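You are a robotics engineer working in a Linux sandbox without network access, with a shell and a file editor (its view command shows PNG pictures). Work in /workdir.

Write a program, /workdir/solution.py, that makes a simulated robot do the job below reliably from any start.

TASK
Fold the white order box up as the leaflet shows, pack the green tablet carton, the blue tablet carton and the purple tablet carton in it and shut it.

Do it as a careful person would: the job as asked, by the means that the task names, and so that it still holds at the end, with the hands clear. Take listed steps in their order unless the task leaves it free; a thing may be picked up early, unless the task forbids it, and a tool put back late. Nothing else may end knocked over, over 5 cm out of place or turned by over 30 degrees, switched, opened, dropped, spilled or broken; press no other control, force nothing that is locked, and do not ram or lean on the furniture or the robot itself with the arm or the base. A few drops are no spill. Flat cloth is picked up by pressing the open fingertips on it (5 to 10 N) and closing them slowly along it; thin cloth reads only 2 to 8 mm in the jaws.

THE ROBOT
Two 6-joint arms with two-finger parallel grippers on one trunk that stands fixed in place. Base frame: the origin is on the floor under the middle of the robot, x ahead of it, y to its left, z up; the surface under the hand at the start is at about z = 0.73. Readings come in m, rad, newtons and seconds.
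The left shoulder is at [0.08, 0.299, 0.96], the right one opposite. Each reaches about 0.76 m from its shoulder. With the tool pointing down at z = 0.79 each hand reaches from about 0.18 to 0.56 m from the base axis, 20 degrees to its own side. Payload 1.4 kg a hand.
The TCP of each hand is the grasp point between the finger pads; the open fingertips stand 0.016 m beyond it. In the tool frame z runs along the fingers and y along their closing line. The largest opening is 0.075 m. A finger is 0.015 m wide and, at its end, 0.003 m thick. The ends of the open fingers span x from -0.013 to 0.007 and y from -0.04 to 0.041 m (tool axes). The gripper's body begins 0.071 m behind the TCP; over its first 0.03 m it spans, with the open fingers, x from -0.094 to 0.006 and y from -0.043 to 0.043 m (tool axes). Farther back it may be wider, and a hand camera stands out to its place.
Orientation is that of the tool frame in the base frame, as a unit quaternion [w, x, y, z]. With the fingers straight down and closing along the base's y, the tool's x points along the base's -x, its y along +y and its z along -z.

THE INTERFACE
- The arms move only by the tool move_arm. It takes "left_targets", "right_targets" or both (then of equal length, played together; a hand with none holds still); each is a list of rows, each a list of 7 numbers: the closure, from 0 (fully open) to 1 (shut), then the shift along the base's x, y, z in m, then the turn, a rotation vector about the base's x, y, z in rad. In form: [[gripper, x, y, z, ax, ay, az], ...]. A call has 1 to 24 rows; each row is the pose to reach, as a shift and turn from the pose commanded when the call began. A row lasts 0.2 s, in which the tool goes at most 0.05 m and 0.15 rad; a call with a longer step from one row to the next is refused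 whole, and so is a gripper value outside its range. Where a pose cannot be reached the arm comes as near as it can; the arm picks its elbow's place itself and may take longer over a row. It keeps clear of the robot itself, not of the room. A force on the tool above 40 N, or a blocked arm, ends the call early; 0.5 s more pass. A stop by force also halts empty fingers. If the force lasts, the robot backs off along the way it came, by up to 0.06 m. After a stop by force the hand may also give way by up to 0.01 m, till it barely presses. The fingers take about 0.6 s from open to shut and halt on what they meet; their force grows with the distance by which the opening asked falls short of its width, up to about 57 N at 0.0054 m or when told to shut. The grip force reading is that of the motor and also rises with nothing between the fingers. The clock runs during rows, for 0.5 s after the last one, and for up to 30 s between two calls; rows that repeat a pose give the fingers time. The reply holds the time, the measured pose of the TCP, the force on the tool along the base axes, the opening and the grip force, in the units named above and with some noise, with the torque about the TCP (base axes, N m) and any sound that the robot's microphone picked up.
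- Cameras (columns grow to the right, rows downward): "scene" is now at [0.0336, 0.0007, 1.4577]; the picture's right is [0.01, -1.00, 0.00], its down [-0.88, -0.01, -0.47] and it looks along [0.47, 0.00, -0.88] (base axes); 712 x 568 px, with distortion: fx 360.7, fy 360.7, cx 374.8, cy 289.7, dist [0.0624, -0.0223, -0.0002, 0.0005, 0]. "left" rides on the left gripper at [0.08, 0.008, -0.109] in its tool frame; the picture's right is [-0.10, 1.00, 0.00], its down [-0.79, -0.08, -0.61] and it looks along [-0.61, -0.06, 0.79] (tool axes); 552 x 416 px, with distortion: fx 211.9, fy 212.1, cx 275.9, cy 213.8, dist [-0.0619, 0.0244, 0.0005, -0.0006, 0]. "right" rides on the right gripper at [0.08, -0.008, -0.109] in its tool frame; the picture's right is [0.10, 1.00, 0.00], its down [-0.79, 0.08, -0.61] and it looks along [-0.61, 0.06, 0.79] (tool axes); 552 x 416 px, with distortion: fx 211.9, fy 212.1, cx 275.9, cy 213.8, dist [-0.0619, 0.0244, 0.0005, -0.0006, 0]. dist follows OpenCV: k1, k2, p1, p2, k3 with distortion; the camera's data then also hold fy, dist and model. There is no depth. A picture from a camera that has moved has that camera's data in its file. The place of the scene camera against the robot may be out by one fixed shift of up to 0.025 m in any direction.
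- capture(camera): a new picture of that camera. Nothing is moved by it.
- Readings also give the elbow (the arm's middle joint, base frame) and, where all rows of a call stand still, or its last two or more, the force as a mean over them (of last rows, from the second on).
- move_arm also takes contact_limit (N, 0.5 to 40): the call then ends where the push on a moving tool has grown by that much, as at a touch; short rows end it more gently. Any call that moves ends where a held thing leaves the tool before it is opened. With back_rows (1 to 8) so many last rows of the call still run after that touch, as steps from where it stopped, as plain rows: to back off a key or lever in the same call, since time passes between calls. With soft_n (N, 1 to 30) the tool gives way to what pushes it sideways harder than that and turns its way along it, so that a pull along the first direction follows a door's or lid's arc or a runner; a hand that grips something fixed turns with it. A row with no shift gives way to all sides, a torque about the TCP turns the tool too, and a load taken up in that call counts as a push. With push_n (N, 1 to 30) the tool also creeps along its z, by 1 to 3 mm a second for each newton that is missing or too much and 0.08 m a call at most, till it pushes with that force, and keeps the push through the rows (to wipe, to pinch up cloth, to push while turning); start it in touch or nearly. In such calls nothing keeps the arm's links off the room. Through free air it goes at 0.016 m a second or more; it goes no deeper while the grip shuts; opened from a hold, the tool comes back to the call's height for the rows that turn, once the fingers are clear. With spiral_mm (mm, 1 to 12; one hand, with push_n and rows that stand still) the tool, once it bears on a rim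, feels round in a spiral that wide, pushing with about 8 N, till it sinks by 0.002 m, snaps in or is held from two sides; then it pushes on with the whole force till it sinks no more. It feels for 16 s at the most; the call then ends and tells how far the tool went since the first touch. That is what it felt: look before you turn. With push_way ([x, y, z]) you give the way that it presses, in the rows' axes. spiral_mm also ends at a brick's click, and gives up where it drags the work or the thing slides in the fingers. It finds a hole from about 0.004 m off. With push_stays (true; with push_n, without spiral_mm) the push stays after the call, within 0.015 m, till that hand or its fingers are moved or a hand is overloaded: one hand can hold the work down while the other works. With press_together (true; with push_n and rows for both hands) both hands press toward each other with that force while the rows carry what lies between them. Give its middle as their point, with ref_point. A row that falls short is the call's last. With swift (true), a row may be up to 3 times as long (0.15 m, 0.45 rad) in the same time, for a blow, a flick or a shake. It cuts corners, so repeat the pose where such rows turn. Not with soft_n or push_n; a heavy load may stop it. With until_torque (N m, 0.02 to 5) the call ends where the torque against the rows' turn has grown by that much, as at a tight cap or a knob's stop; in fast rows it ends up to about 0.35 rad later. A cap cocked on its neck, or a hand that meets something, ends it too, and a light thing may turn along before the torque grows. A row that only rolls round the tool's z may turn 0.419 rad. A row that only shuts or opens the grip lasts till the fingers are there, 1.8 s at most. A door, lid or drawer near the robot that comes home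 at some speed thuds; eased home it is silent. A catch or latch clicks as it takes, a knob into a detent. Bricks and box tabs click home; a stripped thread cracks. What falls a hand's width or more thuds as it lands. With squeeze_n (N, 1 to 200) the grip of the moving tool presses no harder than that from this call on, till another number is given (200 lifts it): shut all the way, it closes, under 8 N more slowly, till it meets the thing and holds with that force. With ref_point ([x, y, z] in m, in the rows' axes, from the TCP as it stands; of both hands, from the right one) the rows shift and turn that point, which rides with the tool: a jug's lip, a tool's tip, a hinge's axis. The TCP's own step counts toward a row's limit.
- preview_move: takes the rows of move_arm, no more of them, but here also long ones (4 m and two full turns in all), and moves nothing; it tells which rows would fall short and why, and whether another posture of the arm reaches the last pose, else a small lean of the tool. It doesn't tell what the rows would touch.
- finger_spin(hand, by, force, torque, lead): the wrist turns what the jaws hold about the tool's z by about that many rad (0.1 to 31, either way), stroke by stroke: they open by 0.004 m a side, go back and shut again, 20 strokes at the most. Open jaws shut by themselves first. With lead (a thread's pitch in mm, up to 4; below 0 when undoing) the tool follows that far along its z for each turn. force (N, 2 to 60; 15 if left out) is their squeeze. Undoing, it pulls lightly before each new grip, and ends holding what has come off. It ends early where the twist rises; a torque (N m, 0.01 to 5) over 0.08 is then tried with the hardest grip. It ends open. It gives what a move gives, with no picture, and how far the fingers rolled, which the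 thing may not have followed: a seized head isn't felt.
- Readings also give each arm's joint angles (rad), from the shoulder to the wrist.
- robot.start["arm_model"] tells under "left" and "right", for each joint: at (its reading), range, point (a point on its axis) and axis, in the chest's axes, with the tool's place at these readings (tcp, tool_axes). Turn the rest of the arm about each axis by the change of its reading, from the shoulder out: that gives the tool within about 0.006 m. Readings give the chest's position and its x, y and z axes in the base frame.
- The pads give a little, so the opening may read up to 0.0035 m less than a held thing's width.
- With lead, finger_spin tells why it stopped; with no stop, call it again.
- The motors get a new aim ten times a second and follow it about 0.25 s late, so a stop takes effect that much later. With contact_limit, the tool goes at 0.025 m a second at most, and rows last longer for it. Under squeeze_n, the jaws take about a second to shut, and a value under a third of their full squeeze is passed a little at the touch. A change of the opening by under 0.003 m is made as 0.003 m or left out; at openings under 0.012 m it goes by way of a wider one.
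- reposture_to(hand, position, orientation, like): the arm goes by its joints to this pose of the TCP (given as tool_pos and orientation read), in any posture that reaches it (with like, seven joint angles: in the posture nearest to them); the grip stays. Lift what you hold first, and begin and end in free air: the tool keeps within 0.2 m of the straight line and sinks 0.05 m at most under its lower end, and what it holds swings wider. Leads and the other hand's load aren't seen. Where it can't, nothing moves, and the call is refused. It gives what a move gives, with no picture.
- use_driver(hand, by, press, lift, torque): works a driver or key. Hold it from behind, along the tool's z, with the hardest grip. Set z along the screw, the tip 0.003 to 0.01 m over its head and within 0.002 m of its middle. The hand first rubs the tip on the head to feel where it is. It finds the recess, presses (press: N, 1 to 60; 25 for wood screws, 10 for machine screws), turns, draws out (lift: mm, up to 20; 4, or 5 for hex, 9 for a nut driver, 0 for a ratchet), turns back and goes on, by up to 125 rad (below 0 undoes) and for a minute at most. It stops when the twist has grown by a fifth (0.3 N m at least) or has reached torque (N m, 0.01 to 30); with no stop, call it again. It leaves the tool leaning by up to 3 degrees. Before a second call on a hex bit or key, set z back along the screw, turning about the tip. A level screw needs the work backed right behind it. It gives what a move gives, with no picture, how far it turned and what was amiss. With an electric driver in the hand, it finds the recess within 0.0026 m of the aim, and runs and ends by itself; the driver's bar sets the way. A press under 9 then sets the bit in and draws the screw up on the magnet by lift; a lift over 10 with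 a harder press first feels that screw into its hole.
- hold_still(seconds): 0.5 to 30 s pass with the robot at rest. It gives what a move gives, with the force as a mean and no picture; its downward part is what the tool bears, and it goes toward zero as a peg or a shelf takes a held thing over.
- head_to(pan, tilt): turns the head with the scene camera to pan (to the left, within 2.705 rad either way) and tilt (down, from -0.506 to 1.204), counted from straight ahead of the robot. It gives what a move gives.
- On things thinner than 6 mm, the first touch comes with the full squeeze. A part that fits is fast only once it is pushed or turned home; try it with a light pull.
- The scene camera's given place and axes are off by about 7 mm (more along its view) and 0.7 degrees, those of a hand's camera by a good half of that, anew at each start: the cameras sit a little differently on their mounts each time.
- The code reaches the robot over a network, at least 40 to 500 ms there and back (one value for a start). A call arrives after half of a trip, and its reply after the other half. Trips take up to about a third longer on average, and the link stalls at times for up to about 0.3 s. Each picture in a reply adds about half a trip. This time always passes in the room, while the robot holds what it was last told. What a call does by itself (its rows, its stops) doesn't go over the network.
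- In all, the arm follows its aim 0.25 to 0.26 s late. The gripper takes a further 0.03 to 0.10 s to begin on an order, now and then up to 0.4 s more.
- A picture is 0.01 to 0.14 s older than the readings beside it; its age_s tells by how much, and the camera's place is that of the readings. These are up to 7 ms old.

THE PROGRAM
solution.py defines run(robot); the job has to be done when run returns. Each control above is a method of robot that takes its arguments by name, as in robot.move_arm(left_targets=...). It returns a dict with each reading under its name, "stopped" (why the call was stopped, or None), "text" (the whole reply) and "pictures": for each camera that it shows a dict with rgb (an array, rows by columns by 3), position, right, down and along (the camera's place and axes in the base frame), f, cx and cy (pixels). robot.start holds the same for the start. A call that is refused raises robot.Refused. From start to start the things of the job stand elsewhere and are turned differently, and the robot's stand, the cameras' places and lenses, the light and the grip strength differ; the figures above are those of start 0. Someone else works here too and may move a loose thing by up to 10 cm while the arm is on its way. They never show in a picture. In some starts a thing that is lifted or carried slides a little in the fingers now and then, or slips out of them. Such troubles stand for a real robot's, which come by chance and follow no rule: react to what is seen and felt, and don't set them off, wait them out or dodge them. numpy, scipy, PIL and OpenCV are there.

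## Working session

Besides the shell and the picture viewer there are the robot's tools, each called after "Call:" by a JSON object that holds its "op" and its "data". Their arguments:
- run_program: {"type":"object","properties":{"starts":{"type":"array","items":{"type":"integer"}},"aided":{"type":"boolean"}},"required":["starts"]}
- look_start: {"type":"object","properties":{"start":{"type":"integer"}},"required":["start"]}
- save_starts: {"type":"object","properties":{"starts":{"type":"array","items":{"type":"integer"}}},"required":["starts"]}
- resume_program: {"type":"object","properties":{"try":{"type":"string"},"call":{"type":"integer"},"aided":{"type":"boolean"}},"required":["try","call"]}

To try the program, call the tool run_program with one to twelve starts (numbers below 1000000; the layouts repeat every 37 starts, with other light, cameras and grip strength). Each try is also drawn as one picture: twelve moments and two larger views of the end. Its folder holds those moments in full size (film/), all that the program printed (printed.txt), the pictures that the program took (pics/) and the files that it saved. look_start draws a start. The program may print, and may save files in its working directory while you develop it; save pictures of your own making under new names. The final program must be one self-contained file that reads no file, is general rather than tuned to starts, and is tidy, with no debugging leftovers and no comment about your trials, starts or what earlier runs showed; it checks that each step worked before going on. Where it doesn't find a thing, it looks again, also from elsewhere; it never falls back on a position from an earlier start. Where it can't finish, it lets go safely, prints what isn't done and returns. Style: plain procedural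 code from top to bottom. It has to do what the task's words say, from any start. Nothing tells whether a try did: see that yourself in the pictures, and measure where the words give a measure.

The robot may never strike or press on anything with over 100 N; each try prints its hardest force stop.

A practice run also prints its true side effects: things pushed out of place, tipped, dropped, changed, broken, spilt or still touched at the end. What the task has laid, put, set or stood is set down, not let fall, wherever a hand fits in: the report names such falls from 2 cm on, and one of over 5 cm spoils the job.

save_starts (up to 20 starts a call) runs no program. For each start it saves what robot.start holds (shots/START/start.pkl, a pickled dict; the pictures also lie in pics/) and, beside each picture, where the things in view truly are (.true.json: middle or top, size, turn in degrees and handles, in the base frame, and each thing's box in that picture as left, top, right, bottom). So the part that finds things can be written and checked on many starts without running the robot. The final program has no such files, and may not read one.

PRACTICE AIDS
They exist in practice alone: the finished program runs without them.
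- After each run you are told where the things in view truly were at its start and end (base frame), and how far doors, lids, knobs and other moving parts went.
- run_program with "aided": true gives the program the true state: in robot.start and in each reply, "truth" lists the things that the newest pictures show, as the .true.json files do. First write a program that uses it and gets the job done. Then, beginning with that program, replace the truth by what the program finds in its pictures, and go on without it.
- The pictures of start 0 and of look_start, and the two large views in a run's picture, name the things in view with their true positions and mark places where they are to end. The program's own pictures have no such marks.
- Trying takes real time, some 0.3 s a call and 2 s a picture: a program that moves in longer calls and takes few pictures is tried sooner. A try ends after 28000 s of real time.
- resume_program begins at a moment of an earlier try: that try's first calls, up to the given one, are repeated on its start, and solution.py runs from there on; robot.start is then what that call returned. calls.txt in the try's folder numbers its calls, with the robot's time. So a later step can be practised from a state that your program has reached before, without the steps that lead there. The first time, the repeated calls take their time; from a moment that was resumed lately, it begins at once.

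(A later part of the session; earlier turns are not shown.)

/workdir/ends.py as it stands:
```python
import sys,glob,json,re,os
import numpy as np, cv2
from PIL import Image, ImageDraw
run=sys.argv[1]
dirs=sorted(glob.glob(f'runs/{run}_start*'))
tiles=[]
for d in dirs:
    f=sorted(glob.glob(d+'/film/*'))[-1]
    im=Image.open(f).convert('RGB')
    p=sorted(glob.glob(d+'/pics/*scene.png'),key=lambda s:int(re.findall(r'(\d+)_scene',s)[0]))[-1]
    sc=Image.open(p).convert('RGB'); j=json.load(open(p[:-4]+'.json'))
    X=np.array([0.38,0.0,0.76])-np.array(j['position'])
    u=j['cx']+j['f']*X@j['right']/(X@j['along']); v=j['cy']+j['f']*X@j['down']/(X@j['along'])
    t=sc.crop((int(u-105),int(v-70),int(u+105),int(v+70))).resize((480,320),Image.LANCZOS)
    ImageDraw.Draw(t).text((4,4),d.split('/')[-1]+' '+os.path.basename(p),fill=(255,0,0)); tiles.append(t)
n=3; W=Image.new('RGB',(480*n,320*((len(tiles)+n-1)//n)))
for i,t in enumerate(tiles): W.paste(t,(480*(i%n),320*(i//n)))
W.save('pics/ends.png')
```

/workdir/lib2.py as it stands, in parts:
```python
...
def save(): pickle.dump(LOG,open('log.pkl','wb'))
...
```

View /workdir/pics/ends.png

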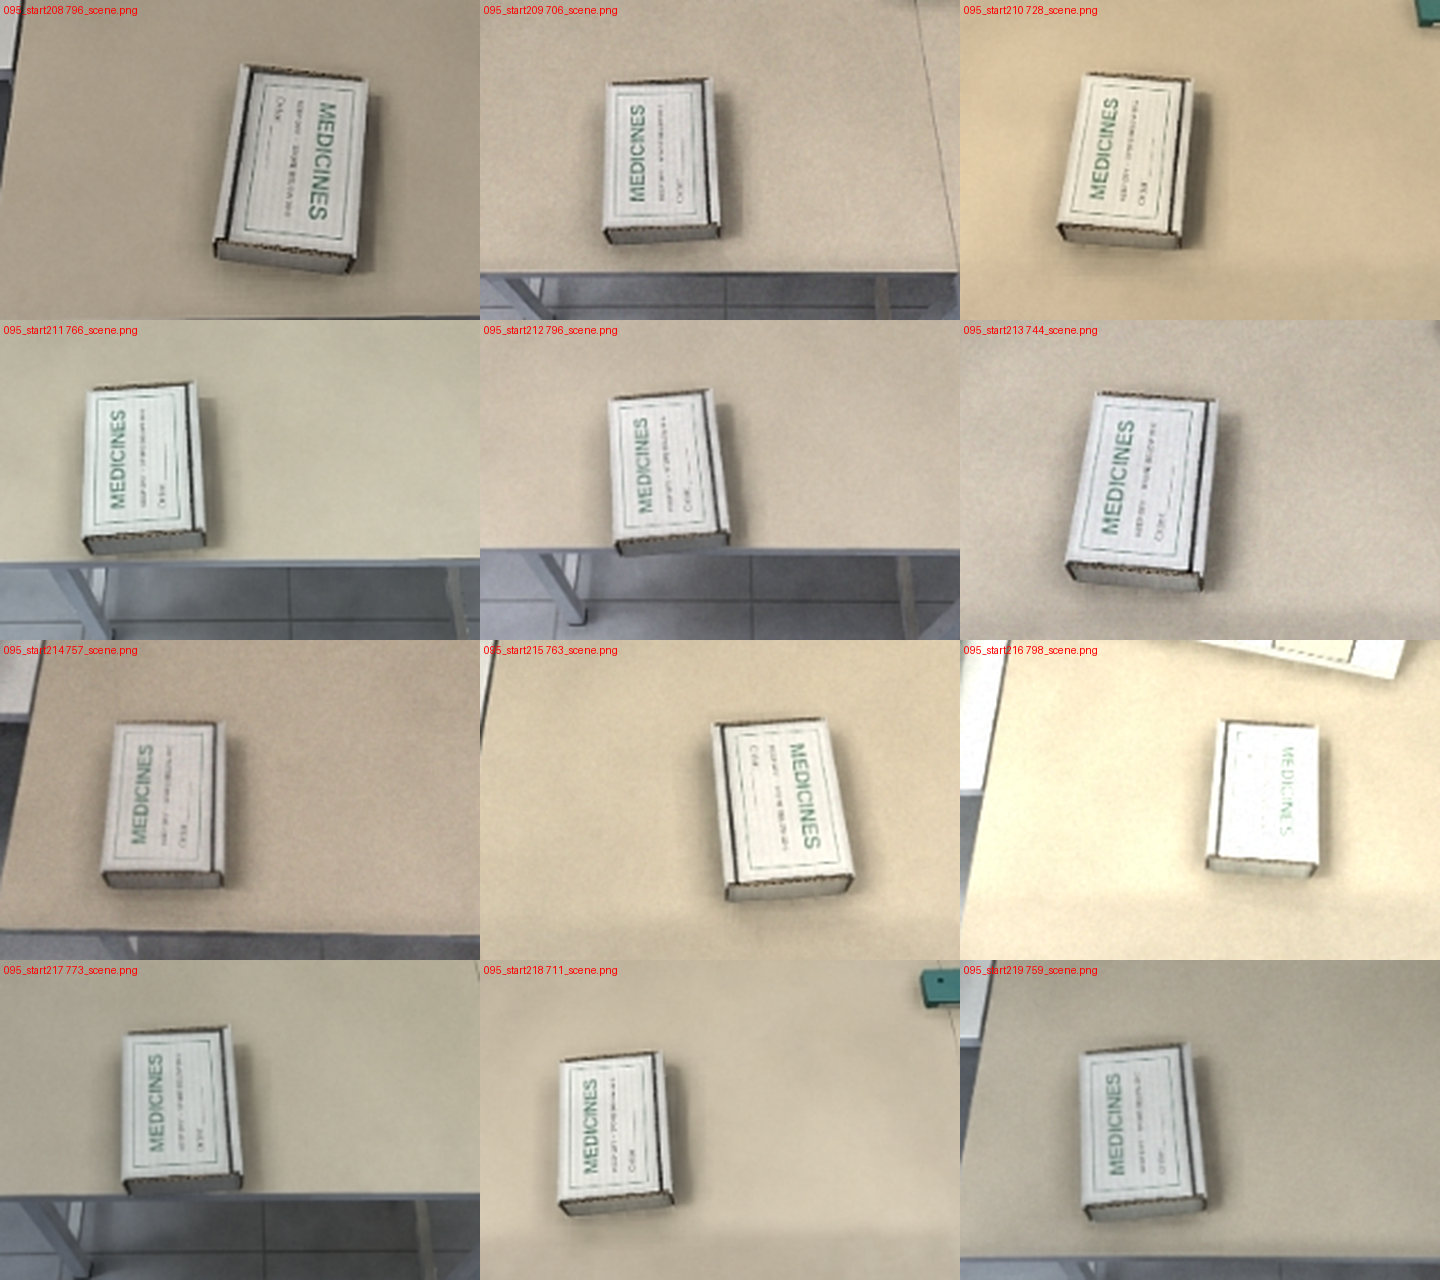

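Call:
{"op": "run_program", "data": {"starts": [220,224,230,233,242,250,253,267]}}

```text
start 220: the program ran to its end; ended at 1248 s after 712 calls; force stops 1, the hardest at 40 N; side effects: none; picture: runs/096_start220/film.png
truly, at the start (base frame, m): white order box middle [0.411, -0.022, 0.731], turned -125.0 degrees; green tablet carton middle [0.511, 0.238, 0.738], turned -92.0 degrees; white order box inside top [0.412, -0.023, 0.733], turned -125.0 degrees; blue tablet carton middle [0.604, 0.255, 0.738], turned 15.0 degrees; purple tablet carton middle [0.362, -0.245, 0.738], turned 145.0 degrees; white order box right side middle [0.35, -0.11, 0.731], turned to 0.0 degrees (shut 90.0, open 0.0); white order box right front ear middle [0.285, -0.065, 0.731], turned to -0.0 degrees (shut 90.0, open 0.0); white order box right back ear middle [0.413, -0.153, 0.731], turned to 0.0 degrees (shut 90.0, open 0.0); white order box front wall middle [0.347, 0.022, 0.731], turned to -0.0 degrees (shut 90.0, open 0.0); white order box wall top middle [0.328, 0.035, 0.731], turned to -0.0 degrees (shut 90.0, open 0.0); white order box inner wall middle [0.308, 0.049, 0.731], turned to 0.0 degrees (shut 90.0, open 0.0); white order box back wall middle [0.475, -0.066, 0.731], turned to -0.0 degrees (shut 90.0, open 0.0); white order box right lid wing middle [0.481, -0.188, 0.731], turned to 0.0 degrees (shut 90.0, open 0.0); grooved post middle [0.443, -0.374, 0.794], turned -90.0 degrees; white order box lid middle [0.534, -0.107, 0.731], turned to -0.0 degrees (shut 90.0, open 0.0); white order box left side middle [0.472, 0.066, 0.731], turned to 0.0 degrees (shut 90.0, open 0.0)
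truly, at the end (base frame, m): white order box middle [0.364, 0.068, 0.731], turned -3.0 degrees; green tablet carton middle [0.37, 0.076, 0.741], turned -93.0 degrees; white order box inside top [0.364, 0.07, 0.733], turned -3.0 degrees; blue tablet carton middle [0.42, 0.069, 0.741], turned 87.0 degrees; purple tablet carton middle [0.315, 0.077, 0.741], turned 84.0 degrees; grooved post middle [0.443, -0.486, 0.794], turned -90.0 degrees; grooved post middle [0.443, -0.43, 0.794], turned -90.0 degrees; grooved post middle [0.443, -0.374, 0.794], turned -90.0 degrees; peg board middle [0.443, -0.43, 0.744], turned -90.0 degrees
truly, parts that move: white order box right side turns from 90 (shut) to 0 (open) degrees: 0 at the start, 0 to 146 on the way, 90.1 at the end; white order box right front ear turns from 90 (shut) to 0 (open) degrees: -0 at the start, -27.9 to 172 on the way, 89.5 at the end; white order box right back ear turns from 90 (shut) to 0 (open) degrees: 0 at the start, -27.9 to 172 on the way, 88.3 at the end; white order box front wall turns from 90 (shut) to 0 (open) degrees: -0 at the start, -0.3 to 90.7 on the way, 89.4 at the end; white order box wall top turns from 90 (shut) to 0 (open) degrees: -0 at the start, -0 to 98.4 on the way, 85.2 at the end; white order box inner wall turns from 90 (shut) to 0 (open) degrees: 0 at the start, -3.1 to 111.4 on the way, 95.1 at the end; white order box back wall turns from 90 (shut) to 0 (open) degrees: -0 at the start, -0.3 to 90.7 on the way, 87 at the end; white order box right lid wing turns from 90 (shut) to 0 (open) degrees: 0 at the start, 0 to 170.2 on the way, 95.6 at the end
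The box is folded, packed and shut.

start 224: the program ran to its end; ended at 1275 s after 742 calls; force stops 0; side effects: none; picture: runs/096_start224/film.png
truly, at the start (base frame, m): white order box middle [0.411, 0.079, 0.731], turned -93.0 degrees; green tablet carton middle [0.405, 0.28, 0.738], turned -38.0 degrees; white order box inside top [0.413, 0.079, 0.733], turned -93.0 degrees; blue tablet carton middle [0.623, 0.24, 0.738], turned 139.0 degrees; purple tablet carton middle [0.365, -0.146, 0.738], turned 128.0 degrees; white order box right front ear middle [0.326, -0.023, 0.731], turned to -0.0 degrees (shut 90.0, open 0.0); white order box inner wall middle [0.287, 0.086, 0.731], turned to -0.0 degrees (shut 90.0, open 0.0); white order box wall top middle [0.31, 0.085, 0.731], turned to -0.0 degrees (shut 90.0, open 0.0); white order box right side middle [0.405, -0.028, 0.731], turned to 0.0 degrees (shut 90.0, open 0.0); white order box front wall middle [0.334, 0.083, 0.731], turned to -0.0 degrees (shut 90.0, open 0.0); white order box left front ear middle [0.339, 0.19, 0.731], turned to -0.0 degrees (shut 90.0, open 0.0); white order box right back ear middle [0.482, -0.032, 0.731], turned to 0.0 degrees (shut 90.0, open 0.0); white order box left side middle [0.418, 0.186, 0.731], turned to 0.0 degrees (shut 90.0, open 0.0); white order box back wall middle [0.489, 0.074, 0.731], turned to -0.0 degrees (shut 90.0, open 0.0); white order box left back ear middle [0.494, 0.181, 0.731], turned to 0.0 degrees (shut 90.0, open 0.0); white order box right lid wing middle [0.557, -0.027, 0.731], turned to 0.0 degrees (shut 90.0, open 0.0)
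truly, at the end (base frame, m): white order box middle [0.371, 0.065, 0.731], turned -4.0 degrees; green tablet carton middle [0.372, 0.066, 0.741], turned -93.0 degrees; white order box inside top [0.371, 0.067, 0.733], turned -4.0 degrees; blue tablet carton middle [0.423, 0.068, 0.741], turned -94.0 degrees; purple tablet carton middle [0.325, 0.072, 0.741], turned 86.0 degrees; grooved post middle [0.493, -0.486, 0.794], turned -90.0 degrees; grooved post middle [0.493, -0.43, 0.794], turned -90.0 degrees; grooved post middle [0.493, -0.374, 0.794], turned -90.0 degrees
truly, parts that move: white order box right front ear turns from 90 (shut) to 0 (open) degrees: -0 at the start, -19.7 to 166.5 on the way, 89.5 at the end; white order box inner wall turns from 90 (shut) to 0 (open) degrees: -0 at the start, -3.4 to 110.9 on the way, 96.8 at the end; white order box wall top turns from 90 (shut) to 0 (open) degrees: -0 at the start, -0 to 99.4 on the way, 83.7 at the end; white order box right side turns from 90 (shut) to 0 (open) degrees: 0 at the start, 0 to 142.9 on the way, 89.5 at the end; white order box front wall turns from 90 (shut) to 0 (open) degrees: -0 at the start, -0.3 to 91 on the way, 89.4 at the end; white order box left front ear turns from 90 (shut) to 0 (open) degrees: -0 at the start, -16.3 to 172 on the way, 89.5 at the end; white order box right back ear turns from 90 (shut) to 0 (open) degrees: 0 at the start, -19.7 to 169.1 on the way, 86.3 at the end; white order box left side turns from 90 (shut) to 0 (open) degrees: 0 at the start, 0 to 142.1 on the way, 89.6 at the end
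The box is folded, packed and shut.

start 230: the program ran to its end; ended at 1307 s after 755 calls; force stops 1, the hardest at 40 N; side effects: none; picture: runs/096_start230/film.png
truly, at the start (base frame, m): white order box middle [0.263, -0.102, 0.731], turned -150.0 degrees; green tablet carton middle [0.366, 0.074, 0.738], turned -82.0 degrees; white order box inside top [0.263, -0.103, 0.733], turned -150.0 degrees; blue tablet carton middle [0.518, -0.12, 0.738], turned -55.0 degrees; white order box left front ear middle [0.316, 0.02, 0.731], turned to -0.0 degrees (shut 90.0, open 0.0); white order box front wall middle [0.224, -0.034, 0.731], turned to -0.0 degrees (shut 90.0, open 0.0); white order box wall top middle [0.213, -0.014, 0.731], turned to -0.0 degrees (shut 90.0, open 0.0); white order box inner wall middle [0.201, 0.007, 0.731], turned to -0.0 degrees (shut 90.0, open 0.0); white order box left side middle [0.356, -0.049, 0.731], turned to 0.0 degrees (shut 90.0, open 0.0); white order box left back ear middle [0.393, -0.115, 0.731], turned to 0.0 degrees (shut 90.0, open 0.0); white order box back wall middle [0.301, -0.169, 0.731], turned to -0.0 degrees (shut 90.0, open 0.0); white order box right side middle [0.169, -0.155, 0.731], turned to 0.0 degrees (shut 90.0, open 0.0); white order box right lid wing middle [0.253, -0.281, 0.731], turned to 0.0 degrees (shut 90.0, open 0.0); white order box lid flap middle [0.37, -0.29, 0.731], turned to 0.0 degrees (shut 90.0, open 0.0); white order box right back ear middle [0.208, -0.221, 0.731], turned to 0.0 degrees (shut 90.0, open 0.0); white order box lid middle [0.336, -0.231, 0.731], turned to -0.0 degrees (shut 90.0, open 0.0)
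truly, at the end (base frame, m): white order box middle [0.38, -0.018, 0.731], turned 174.0 degrees; green tablet carton middle [0.378, -0.023, 0.741], turned -95.0 degrees; white order box inside top [0.38, -0.019, 0.733], turned 174.0 degrees; blue tablet carton middle [0.431, -0.028, 0.741], turned -96.0 degrees; purple tablet carton middle [0.33, -0.02, 0.741], turned 86.0 degrees; grooved post middle [-0.022, -0.507, 0.794], turned -135.0 degrees; grooved post middle [-0.062, -0.547, 0.794], turned -135.0 degrees; battery middle [0.021, -0.619, 0.755], turned -135.0 degrees; lamp bar middle [0.099, -0.65, 0.738], turned -137.0 degrees; grooved post middle [-0.101, -0.586, 0.794], turned -135.0 degrees; battery middle [-0.023, -0.663, 0.755], turned -135.0 degrees; peg board middle [-0.062, -0.547, 0.744], turned -135.0 degrees; black panel middle [-0.052, -0.81, 0.791], turned -135.0 degrees
truly, parts that move: white order box left front ear turns from 90 (shut) to 0 (open) degrees: -0 at the start, -24.4 to 170.7 on the way, 89.5 at the end; white order box front wall turns from 90 (shut) to 0 (open) degrees: -0 at the start, -0.1 to 90.6 on the way, 89.3 at the end; white order box wall top turns from 90 (shut) to 0 (open) degrees: -0 at the start, -0 to 101.9 on the way, 81.6 at the end; white order box inner wall turns from 90 (shut) to 0 (open) degrees: -0 at the start, -2.5 to 110.9 on the way, 97.3 at the end; white order box left side turns from 90 (shut) to 0 (open) degrees: 0 at the start, -0.1 to 144.6 on the way, 89.9 at the end; white order box left back ear turns from 90 (shut) to 0 (open) degrees: 0 at the start, -24.3 to 172 on the way, 87.6 at the end; white order box back wall turns from 90 (shut) to 0 (open) degrees: -0 at the start, -1 to 90.7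 on the way, 87.2 at the end; white order box right side turns from 90 (shut) to 0 (open) degrees: 0 at the start, 0 to 146.8 on the way, 89.9 at the end
The box is folded, packed and shut.

start 233: the program ran to its end; ended at 1235 s after 698 calls; force stops 0; side effects: none; picture: runs/096_start233/film.png
truly, at the start (base frame, m): white order box middle [0.558, 0.17, 0.731], turned 148.0 degrees; green tablet carton middle [0.385, 0.27, 0.738], turned -175.0 degrees; white order box inside top [0.558, 0.169, 0.733], turned 148.0 degrees; blue tablet carton middle [0.329, 0.001, 0.738], turned -98.0 degrees; purple tablet carton middle [0.377, -0.199, 0.738], turned -51.0 degrees; white order box right side middle [0.468, 0.228, 0.731], turned to 0.0 degrees (shut 90.0, open 0.0); white order box right front ear middle [0.511, 0.294, 0.731], turned to -0.0 degrees (shut 90.0, open 0.0); white order box right back ear middle [0.427, 0.163, 0.731], turned to 0.0 degrees (shut 90.0, open 0.0); white order box right lid wing middle [0.395, 0.094, 0.731], turned to 0.0 degrees (shut 90.0, open 0.0); white order box lid flap middle [0.442, -0.013, 0.731], turned to 0.0 degrees (shut 90.0, open 0.0); white order box front wall middle [0.6, 0.235, 0.731], turned to -0.0 degrees (shut 90.0, open 0.0); white order box back wall middle [0.517, 0.105, 0.731], turned to -0.0 degrees (shut 90.0, open 0.0); white order box wall top middle [0.613, 0.256, 0.731], turned to -0.0 degrees (shut 90.0, open 0.0); white order box inner wall middle [0.625, 0.275, 0.731], turned to 0.0 degrees (shut 90.0, open 0.0); white order box lid middle [0.478, 0.044, 0.731], turned to -0.0 degrees (shut 90.0, open 0.0); white order box left lid wing middle [0.559, -0.01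, 0.731], turned to 0.0 degrees (shut 90.0, open 0.0)
truly, at the end (base frame, m): white order box middle [0.371, 0.063, 0.731], turned 4.0 degrees; green tablet carton middle [0.374, 0.069, 0.741], turned -84.0 degrees; white order box inside top [0.371, 0.065, 0.733], turned 4.0 degrees; blue tablet carton middle [0.318, 0.066, 0.741], turned -85.0 degrees; purple tablet carton middle [0.423, 0.075, 0.741], turned 93.0 degrees; grooved post middle [0.443, -0.486, 0.794], turned -90.0 degrees; grooved post middle [0.443, -0.43, 0.794], turned -90.0 degrees; grooved post middle [0.443, -0.374, 0.794], turned -90.0 degrees; peg board middle [0.443, -0.43, 0.744], turned -90.0 degrees
truly, parts that move: white order box right side turns from 90 (shut) to 0 (open) degrees: 0 at the start, 0 to 147.5 on the way, 89.8 at the end; white order box right front ear turns from 90 (shut) to 0 (open) degrees: -0 at the start, -32.7 to 172 on the way, 89.5 at the end; white order box right back ear turns from 90 (shut) to 0 (open) degrees: 0 at the start, -32.6 to 172 on the way, 88 at the end; white order box right lid wing turns from 90 (shut) to 0 (open) degrees: 0 at the start, 0 to 170 on the way, 95 at the end; white order box lid flap turns from 90 (shut) to 0 (open) degrees: 0 at the start, 0 to 110.9 on the way, 83.3 at the end; white order box front wall turns from 90 (shut) to 0 (open) degrees: -0 at the start, -0.2 to 90.2 on the way, 89.3 at the end; white order box back wall turns from 90 (shut) to 0 (open) degrees: -0 at the start, -0.8 to 90.8 on the way, 87.2 at the end; white order box wall top turns from 90 (shut) to 0 (open) degrees: -0 at the start, -0 to 100.3 on the way, 83.4 at the end
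The box is folded, packed and shut.

start 242: the program ran to its end; ended at 1363 s after 798 calls; force stops 0; side effects: none; picture: runs/096_start242/film.png
truly, at the start (base frame, m): white order box middle [0.464, 0.116, 0.731], turned -59.0 degrees; green tablet carton middle [0.42, 0.323, 0.738], turned -42.0 degrees; white order box inside top [0.466, 0.117, 0.733], turned -59.0 degrees; blue tablet carton middle [0.719, 0.342, 0.738], turned 117.0 degrees; purple tablet carton middle [0.468, -0.101, 0.738], turned 124.0 degrees; white order box left front ear middle [0.341, 0.167, 0.731], turned to -0.0 degrees (shut 90.0, open 0.0); white order box inner wall middle [0.358, 0.052, 0.731], turned to -0.0 degrees (shut 90.0, open 0.0); white order box left side middle [0.409, 0.208, 0.731], turned to 0.0 degrees (shut 90.0, open 0.0); white order box wall top middle [0.378, 0.064, 0.731], turned to -0.0 degrees (shut 90.0, open 0.0); white order box front wall middle [0.398, 0.076, 0.731], turned to -0.0 degrees (shut 90.0, open 0.0); white order box left back ear middle [0.474, 0.248, 0.731], turned to 0.0 degrees (shut 90.0, open 0.0); white order box right front ear middle [0.452, -0.016, 0.731], turned to -0.0 degrees (shut 90.0, open 0.0); white order box left lid wing middle [0.544, 0.278, 0.731], turned to 0.0 degrees (shut 90.0, open 0.0); white order box back wall middle [0.53, 0.157, 0.731], turned to -0.0 degrees (shut 90.0, open 0.0); white order box right side middle [0.52, 0.025, 0.731], turned to 0.0 degrees (shut 90.0, open 0.0); white order box lid middle [0.592, 0.194, 0.731], turned to -0.0 degrees (shut 90.0, open 0.0)
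truly, at the end (base frame, m): white order box middle [0.421, 0.073, 0.731], turned -1.0 degrees; green tablet carton middle [0.421, 0.077, 0.741], turned 88.0 degrees; white order box inside top [0.421, 0.074, 0.733], turned -1.0 degrees; blue tablet carton middle [0.37, 0.076, 0.741], turned 89.0 degrees; purple tablet carton middle [0.473, 0.077, 0.741], turned 88.0 degrees
truly, parts that move: white order box left front ear turns from 90 (shut) to 0 (open) degrees: -0 at the start, -19.2 to 172 on the way, 89.5 at the end; white order box inner wall turns from 90 (shut) to 0 (open) degrees: -0 at the start, -0.9 to 109.9 on the way, 93.9 at the end; white order box left side turns from 90 (shut) to 0 (open) degrees: 0 at the start, 0 to 145.3 on the way, 89.7 at the end; white order box wall top turns from 90 (shut) to 0 (open) degrees: -0 at the start, -0 to 101.9 on the way, 86.7 at the end; white order box front wall turns from 90 (shut) to 0 (open) degrees: -0 at the start, -0.3 to 90.9 on the way, 89.4 at the end; white order box left back ear turns from 90 (shut) to 0 (open) degrees: 0 at the start, -19.2 to 172 on the way, 90.5 at the end; white order box right front ear turns from 90 (shut) to 0 (open) degrees: -0 at the start, -17.9 to 152.8 on the way, 89.5 at the end; white order box left lid wing turns from 90 (shut) to 0 (open) degrees: 0 at the start, 0 to 165.1 on the way, 89.2 at the end
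The box is folded, packed and shut.

start 250: the program ran to its end; ended at 1302 s after 684 calls; force stops 1, the hardest at 40 N; side effects: none; picture: runs/096_start250/film.png
truly, at the start (base frame, m): white order box middle [0.333, 0.003, 0.731], turned -106.0 degrees; green tablet carton middle [0.29, 0.258, 0.738], turned -4.0 degrees; white order box inside top [0.335, 0.003, 0.733], turned -106.0 degrees; blue tablet carton middle [0.597, 0.121, 0.738], turned -67.0 degrees; purple tablet carton middle [0.495, -0.277, 0.738], turned 40.0 degrees; white order box right back ear middle [0.376, -0.121, 0.731], turned to 0.0 degrees (shut 90.0, open 0.0); white order box right side middle [0.303, -0.1, 0.731], turned to 0.0 degrees (shut 90.0, open 0.0); white order box right lid wing middle [0.451, -0.133, 0.731], turned to 0.0 degrees (shut 90.0, open 0.0); white order box back wall middle [0.407, -0.019, 0.731], turned to -0.0 degrees (shut 90.0, open 0.0); white order box left front ear middle [0.288, 0.128, 0.731], turned to -0.0 degrees (shut 90.0, open 0.0); white order box right front ear middle [0.227, -0.077, 0.731], turned to -0.0 degrees (shut 90.0, open 0.0); grooved post middle [0.393, -0.374, 0.794], turned -90.0 degrees; white order box lid middle [0.476, -0.039, 0.731], turned to -0.0 degrees (shut 90.0, open 0.0); white order box left side middle [0.364, 0.106, 0.731], turned to 0.0 degrees (shut 90.0, open 0.0); white order box front wall middle [0.259, 0.025, 0.731], turned to -0.0 degrees (shut 90.0, open 0.0); white order box wall top middle [0.236, 0.032, 0.731], turned to -0.0 degrees (shut 90.0, open 0.0)
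truly, at the end (base frame, m): white order box middle [0.363, 0.085, 0.731], turned -3.0 degrees; green tablet carton middle [0.364, 0.092, 0.741], turned 88.0 degrees; white order box inside top [0.363, 0.087, 0.733], turned -3.0 degrees; blue tablet carton middle [0.414, 0.085, 0.741], turned 87.0 degrees; purple tablet carton middle [0.315, 0.099, 0.741], turned -95.0 degrees; grooved post middle [0.393, -0.486, 0.794], turned -90.0 degrees; grooved post middle [0.393, -0.43, 0.794], turned -90.0 degrees; grooved post middle [0.393, -0.374, 0.794], turned -90.0 degrees; peg board middle [0.393, -0.43, 0.744], turned -90.0 degrees; battery middle [0.503, -0.485, 0.755], turned -90.0 degrees
truly, parts that move: white order box right back ear turns from 90 (shut) to 0 (open) degrees: 0 at the start, -27.2 to 172 on the way, 94.4 at the end; white order box right side turns from 90 (shut) to 0 (open) degrees: 0 at the start, 0 to 145.7 on the way, 89.6 at the end; white order box right lid wing turns from 90 (shut) to 0 (open) degrees: 0 at the start, 0 to 170.9 on the way, 96.2 at the end; white order box back wall turns from 90 (shut) to 0 (open) degrees: -0 at the start, -0.9 to 90.8 on the way, 87 at the end; white order box left front ear turns from 90 (shut) to 0 (open) degrees: -0 at the start, -27.5 to 172 on the way, 89.5 at the end; white order box right front ear turns from 90 (shut) to 0 (open) degrees: -0 at the start, -27.2 to 172 on the way, 89.5 at the end; white order box lid turns from 90 (shut) to 0 (open) degrees: -0 at the start, -5 to 93.8 on the way, 93.8 at the end; white order box left side turns from 90 (shut) to 0 (open) degrees: 0 at the start, 0 to 145.8 on the way, 89.6 at the end
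The box is folded, packed and shut.

start 253: the program ran to its end; ended at 1646 s after 831 calls; force stops 0; side effects: none; picture: runs/096_start253/film.png
truly, at the start (base frame, m): white order box middle [0.286, -0.076, 0.731], turned -86.0 degrees; green tablet carton middle [0.363, 0.108, 0.738], turned -167.0 degrees; white order box inside top [0.287, -0.076, 0.733], turned -86.0 degrees; blue tablet carton middle [0.498, 0.176, 0.738], turned 75.0 degrees; purple tablet carton middle [0.35, -0.297, 0.738], turned 155.0 degrees; white order box left side middle [0.278, 0.031, 0.731], turned to 0.0 degrees (shut 90.0, open 0.0); white order box right side middle [0.294, -0.183, 0.731], turned to 0.0 degrees (shut 90.0, open 0.0); white order box left front ear middle [0.199, 0.024, 0.731], turned to -0.0 degrees (shut 90.0, open 0.0); white order box left back ear middle [0.354, 0.036, 0.731], turned to 0.0 degrees (shut 90.0, open 0.0); white order box right back ear middle [0.37, -0.177, 0.731], turned to 0.0 degrees (shut 90.0, open 0.0); white order box right front ear middle [0.215, -0.189, 0.731], turned to -0.0 degrees (shut 90.0, open 0.0); white order box back wall middle [0.363, -0.07, 0.731], turned to -0.0 degrees (shut 90.0, open 0.0); white order box front wall middle [0.209, -0.082, 0.731], turned to -0.0 degrees (shut 90.0, open 0.0); white order box wall top middle [0.185, -0.084, 0.731], turned to -0.0 degrees (shut 90.0, open 0.0); white order box inner wall middle [0.161, -0.086, 0.731], turned to -0.0 degrees (shut 90.0, open 0.0); white order box right lid wing middle [0.444, -0.161, 0.731], turned to 0.0 degrees (shut 90.0, open 0.0)
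truly, at the end (base frame, m): white order box middle [0.366, -0.045, 0.731], turned -174.0 degrees; green tablet carton middle [0.369, -0.044, 0.741], turned -84.0 degrees; white order box inside top [0.366, -0.047, 0.733], turned -174.0 degrees; blue tablet carton middle [0.418, -0.041, 0.741], turned 97.0 degrees; purple tablet carton middle [0.321, -0.054, 0.741], turned 95.0 degrees; grooved post middle [0.343, -0.53, 0.794], turned -90.0 degrees; grooved post middle [0.343, -0.474, 0.794], turned -90.0 degrees; grooved post middle [0.343, -0.586, 0.794], turned -90.0 degrees; peg board middle [0.343, -0.53, 0.744], turned -90.0 degrees; battery middle [0.453, -0.523, 0.755], turned -90.0 degrees; battery middle [0.453, -0.585, 0.755], turned -90.0 degrees
truly, parts that move: white order box left side turns from 90 (shut) to 0 (open) degrees: 0 at the start, 0 to 143.9 on the way, 89.9 at the end; white order box right side turns from 90 (shut) to 0 (open) degrees: 0 at the start, 0 to 142.3 on the way, 89.7 at the end; white order box left front ear turns from 90 (shut) to 0 (open) degrees: -0 at the start, -22.4 to 172 on the way, 89.5 at the end; white order box left back ear turns from 90 (shut) to 0 (open) degrees: 0 at the start, -22.3 to 172 on the way, 88.7 at the end; white order box right back ear turns from 90 (shut) to 0 (open) degrees: 0 at the start, -18.1 to 172 on the way, 89.6 at the end; white order box right front ear turns from 90 (shut) to 0 (open) degrees: -0 at the start, -18.1 to 165.9 on the way, 89.5 at the end; white order box back wall turns from 90 (shut) to 0 (open) degrees: -0 at the start, -0.2 to 90.7 on the way, 87 at the end; white order box front wall turns from 90 (shut) to 0 (open) degrees: -0 at the start, -0.3 to 90.7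 on the way, 89.3 at the end
The box is folded, packed and shut.

start 267: the program ran to its end; ended at 602 s after 311 calls; force stops 1, the hardest at 40 N; side effects: none; picture: runs/096_start267/film.png
truly, at the start (base frame, m): white order box middle [0.263, -0.102, 0.731], turned -150.0 degrees; green tablet carton middle [0.366, 0.074, 0.738], turned -82.0 degrees; white order box inside top [0.263, -0.103, 0.733], turned -150.0 degrees; blue tablet carton middle [0.518, -0.12, 0.738], turned -55.0 degrees; white order box left front ear middle [0.316, 0.02, 0.731], turned to -0.0 degrees (shut 90.0, open 0.0); white order box front wall middle [0.224, -0.034, 0.731], turned to -0.0 degrees (shut 90.0, open 0.0); white order box right lid wing middle [0.254, -0.281, 0.731], turned to 0.0 degrees (shut 90.0, open 0.0); white order box wall top middle [0.213, -0.014, 0.731], turned to -0.0 degrees (shut 90.0, open 0.0); white order box lid flap middle [0.37, -0.29, 0.731], turned to 0.0 degrees (shut 90.0, open 0.0); white order box inner wall middle [0.201, 0.007, 0.731], turned to -0.0 degrees (shut 90.0, open 0.0); white order box lid middle [0.336, -0.231, 0.731], turned to -0.0 degrees (shut 90.0, open 0.0); white order box left side middle [0.356, -0.049, 0.731], turned to 0.0 degrees (shut 90.0, open 0.0); white order box right back ear middle [0.208, -0.221, 0.731], turned to 0.0 degrees (shut 90.0, open 0.0); white order box back wall middle [0.301, -0.169, 0.731], turned to -0.0 degrees (shut 90.0, open 0.0); white order box left back ear middle [0.393, -0.115, 0.731], turned to 0.0 degrees (shut 90.0, open 0.0); white order box left lid wing middle [0.422, -0.185, 0.731], turned to 0.0 degrees (shut 90.0, open 0.0)
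truly, at the end (base frame, m): white order box middle [0.252, -0.111, 0.732], turned -147.0 degrees; green tablet carton middle [0.235, -0.474, 0.738], turned -89.0 degrees; white order box inside top [0.253, -0.112, 0.733], turned -147.0 degrees; blue tablet carton middle [0.252, -0.569, 0.738], turned -90.0 degrees; purple tablet carton middle [0.098, -0.489, 0.738], turned -33.0 degrees; grooved post middle [-0.022, -0.507, 0.794], turned -135.0 degrees; grooved post middle [-0.062, -0.547, 0.794], turned -135.0 degrees; battery middle [0.021, -0.619, 0.755], turned -135.0 degrees; lamp bar middle [0.096, -0.648, 0.738], turned -135.0 degrees; grooved post middle [-0.101, -0.586, 0.794], turned -135.0 degrees; battery middle [-0.023, -0.663, 0.755], turned -135.0 degrees; peg board middle [-0.062, -0.547, 0.744], turned -135.0 degrees; white order box right lid wing middle [0.253, -0.291, 0.731], turned to 0.0 degrees (shut 90.0, open 0.0); white order box right back ear middle [0.204, -0.233, 0.732], turned to 0.0 degrees (shut 90.0, open 0.0); black panel middle [-0.051, -0.81, 0.791], turned -135.0 degrees; white order box lid flap middle [0.37, -0.293, 0.732], turned to 0.0 degrees (shut 90.0, open 0.0)
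truly, parts that move: white order box left front ear turns from 90 (shut) to 0 (open) degrees: -0 at the start, -0.1 to -0 on the way, 0 at the end; white order box front wall turns from 90 (shut) to 0 (open) degrees: -0 at the start, -0 to -0 on the way, 0 at the end; white order box right lid wing turns from 90 (shut) to 0 (open) degrees: 0 at the start, 0 to 0 on the way, 0 at the end; white order box wall top turns from 90 (shut) to 0 (open) degrees: -0 at the start, -0 to -0 on the way, -0 at the end; white order box lid flap turns from 90 (shut) to 0 (open) degrees: 0 at the start, 0 to 0 on the way, 0 at the end; white order box inner wall turns from 90 (shut) to 0 (open) degrees: -0 at the start, -0 to -0 on the way, -0 at the end; white order box lid turns from 90 (shut) to 0 (open) degrees: -0 at the start, -0 to -0 on the way, 0 at the end; white order box left side turns from 90 (shut) to 0 (open) degrees: 0 at the start, 0 to 0.1 on the way, -0 at the end
Not finished: there is no room for the right side. The box is not shut and holds 0 of the 3 cartons.
```

```bash
cd /workdir; python3 ends.py 096; python3 -c "
from PIL import Image
im=Image.open('pics/ends.png'); im.resize((im.width*2//3,im.height*2//3),Image.LANCZOS).save('pics/ends.png')"; ls runs/096_start267/pics | grep png | tr '\n' ' '
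```

```text
000_left.png 000_right.png 000_scene.png 008_scene.png 011_left.png 015_left.png 019_left.png 024_right.png 028_right.png 033_left.png 040_right.png 044_scene.png 046_scene.png 049_left.png 053_left.png 057_left.png 064_right.png 078_scene.png 081_left.png 085_left.png 089_left.png 095_right.png 103_right.png 109_right.png 113_right.png 132_right.png 138_left.png 151_left.png 156_scene.png 160_left.png 169_left.png 173_left.png 181_left.png 188_right.png 197_right.png 200_right.png 208_right.png 214_left.png 223_left.png 230_right.png 238_right.png 245_left.png 254_left.png 260_right.png 264_right.png 267_right.png 275_right.png 282_left.png 290_left.png 297_right.png 304_right.png 308_right.png 316_right.png 320_right.png 337_right.png 340_scene.png 343_left.png 346_left.png 349_left.png 353_right.png 
```

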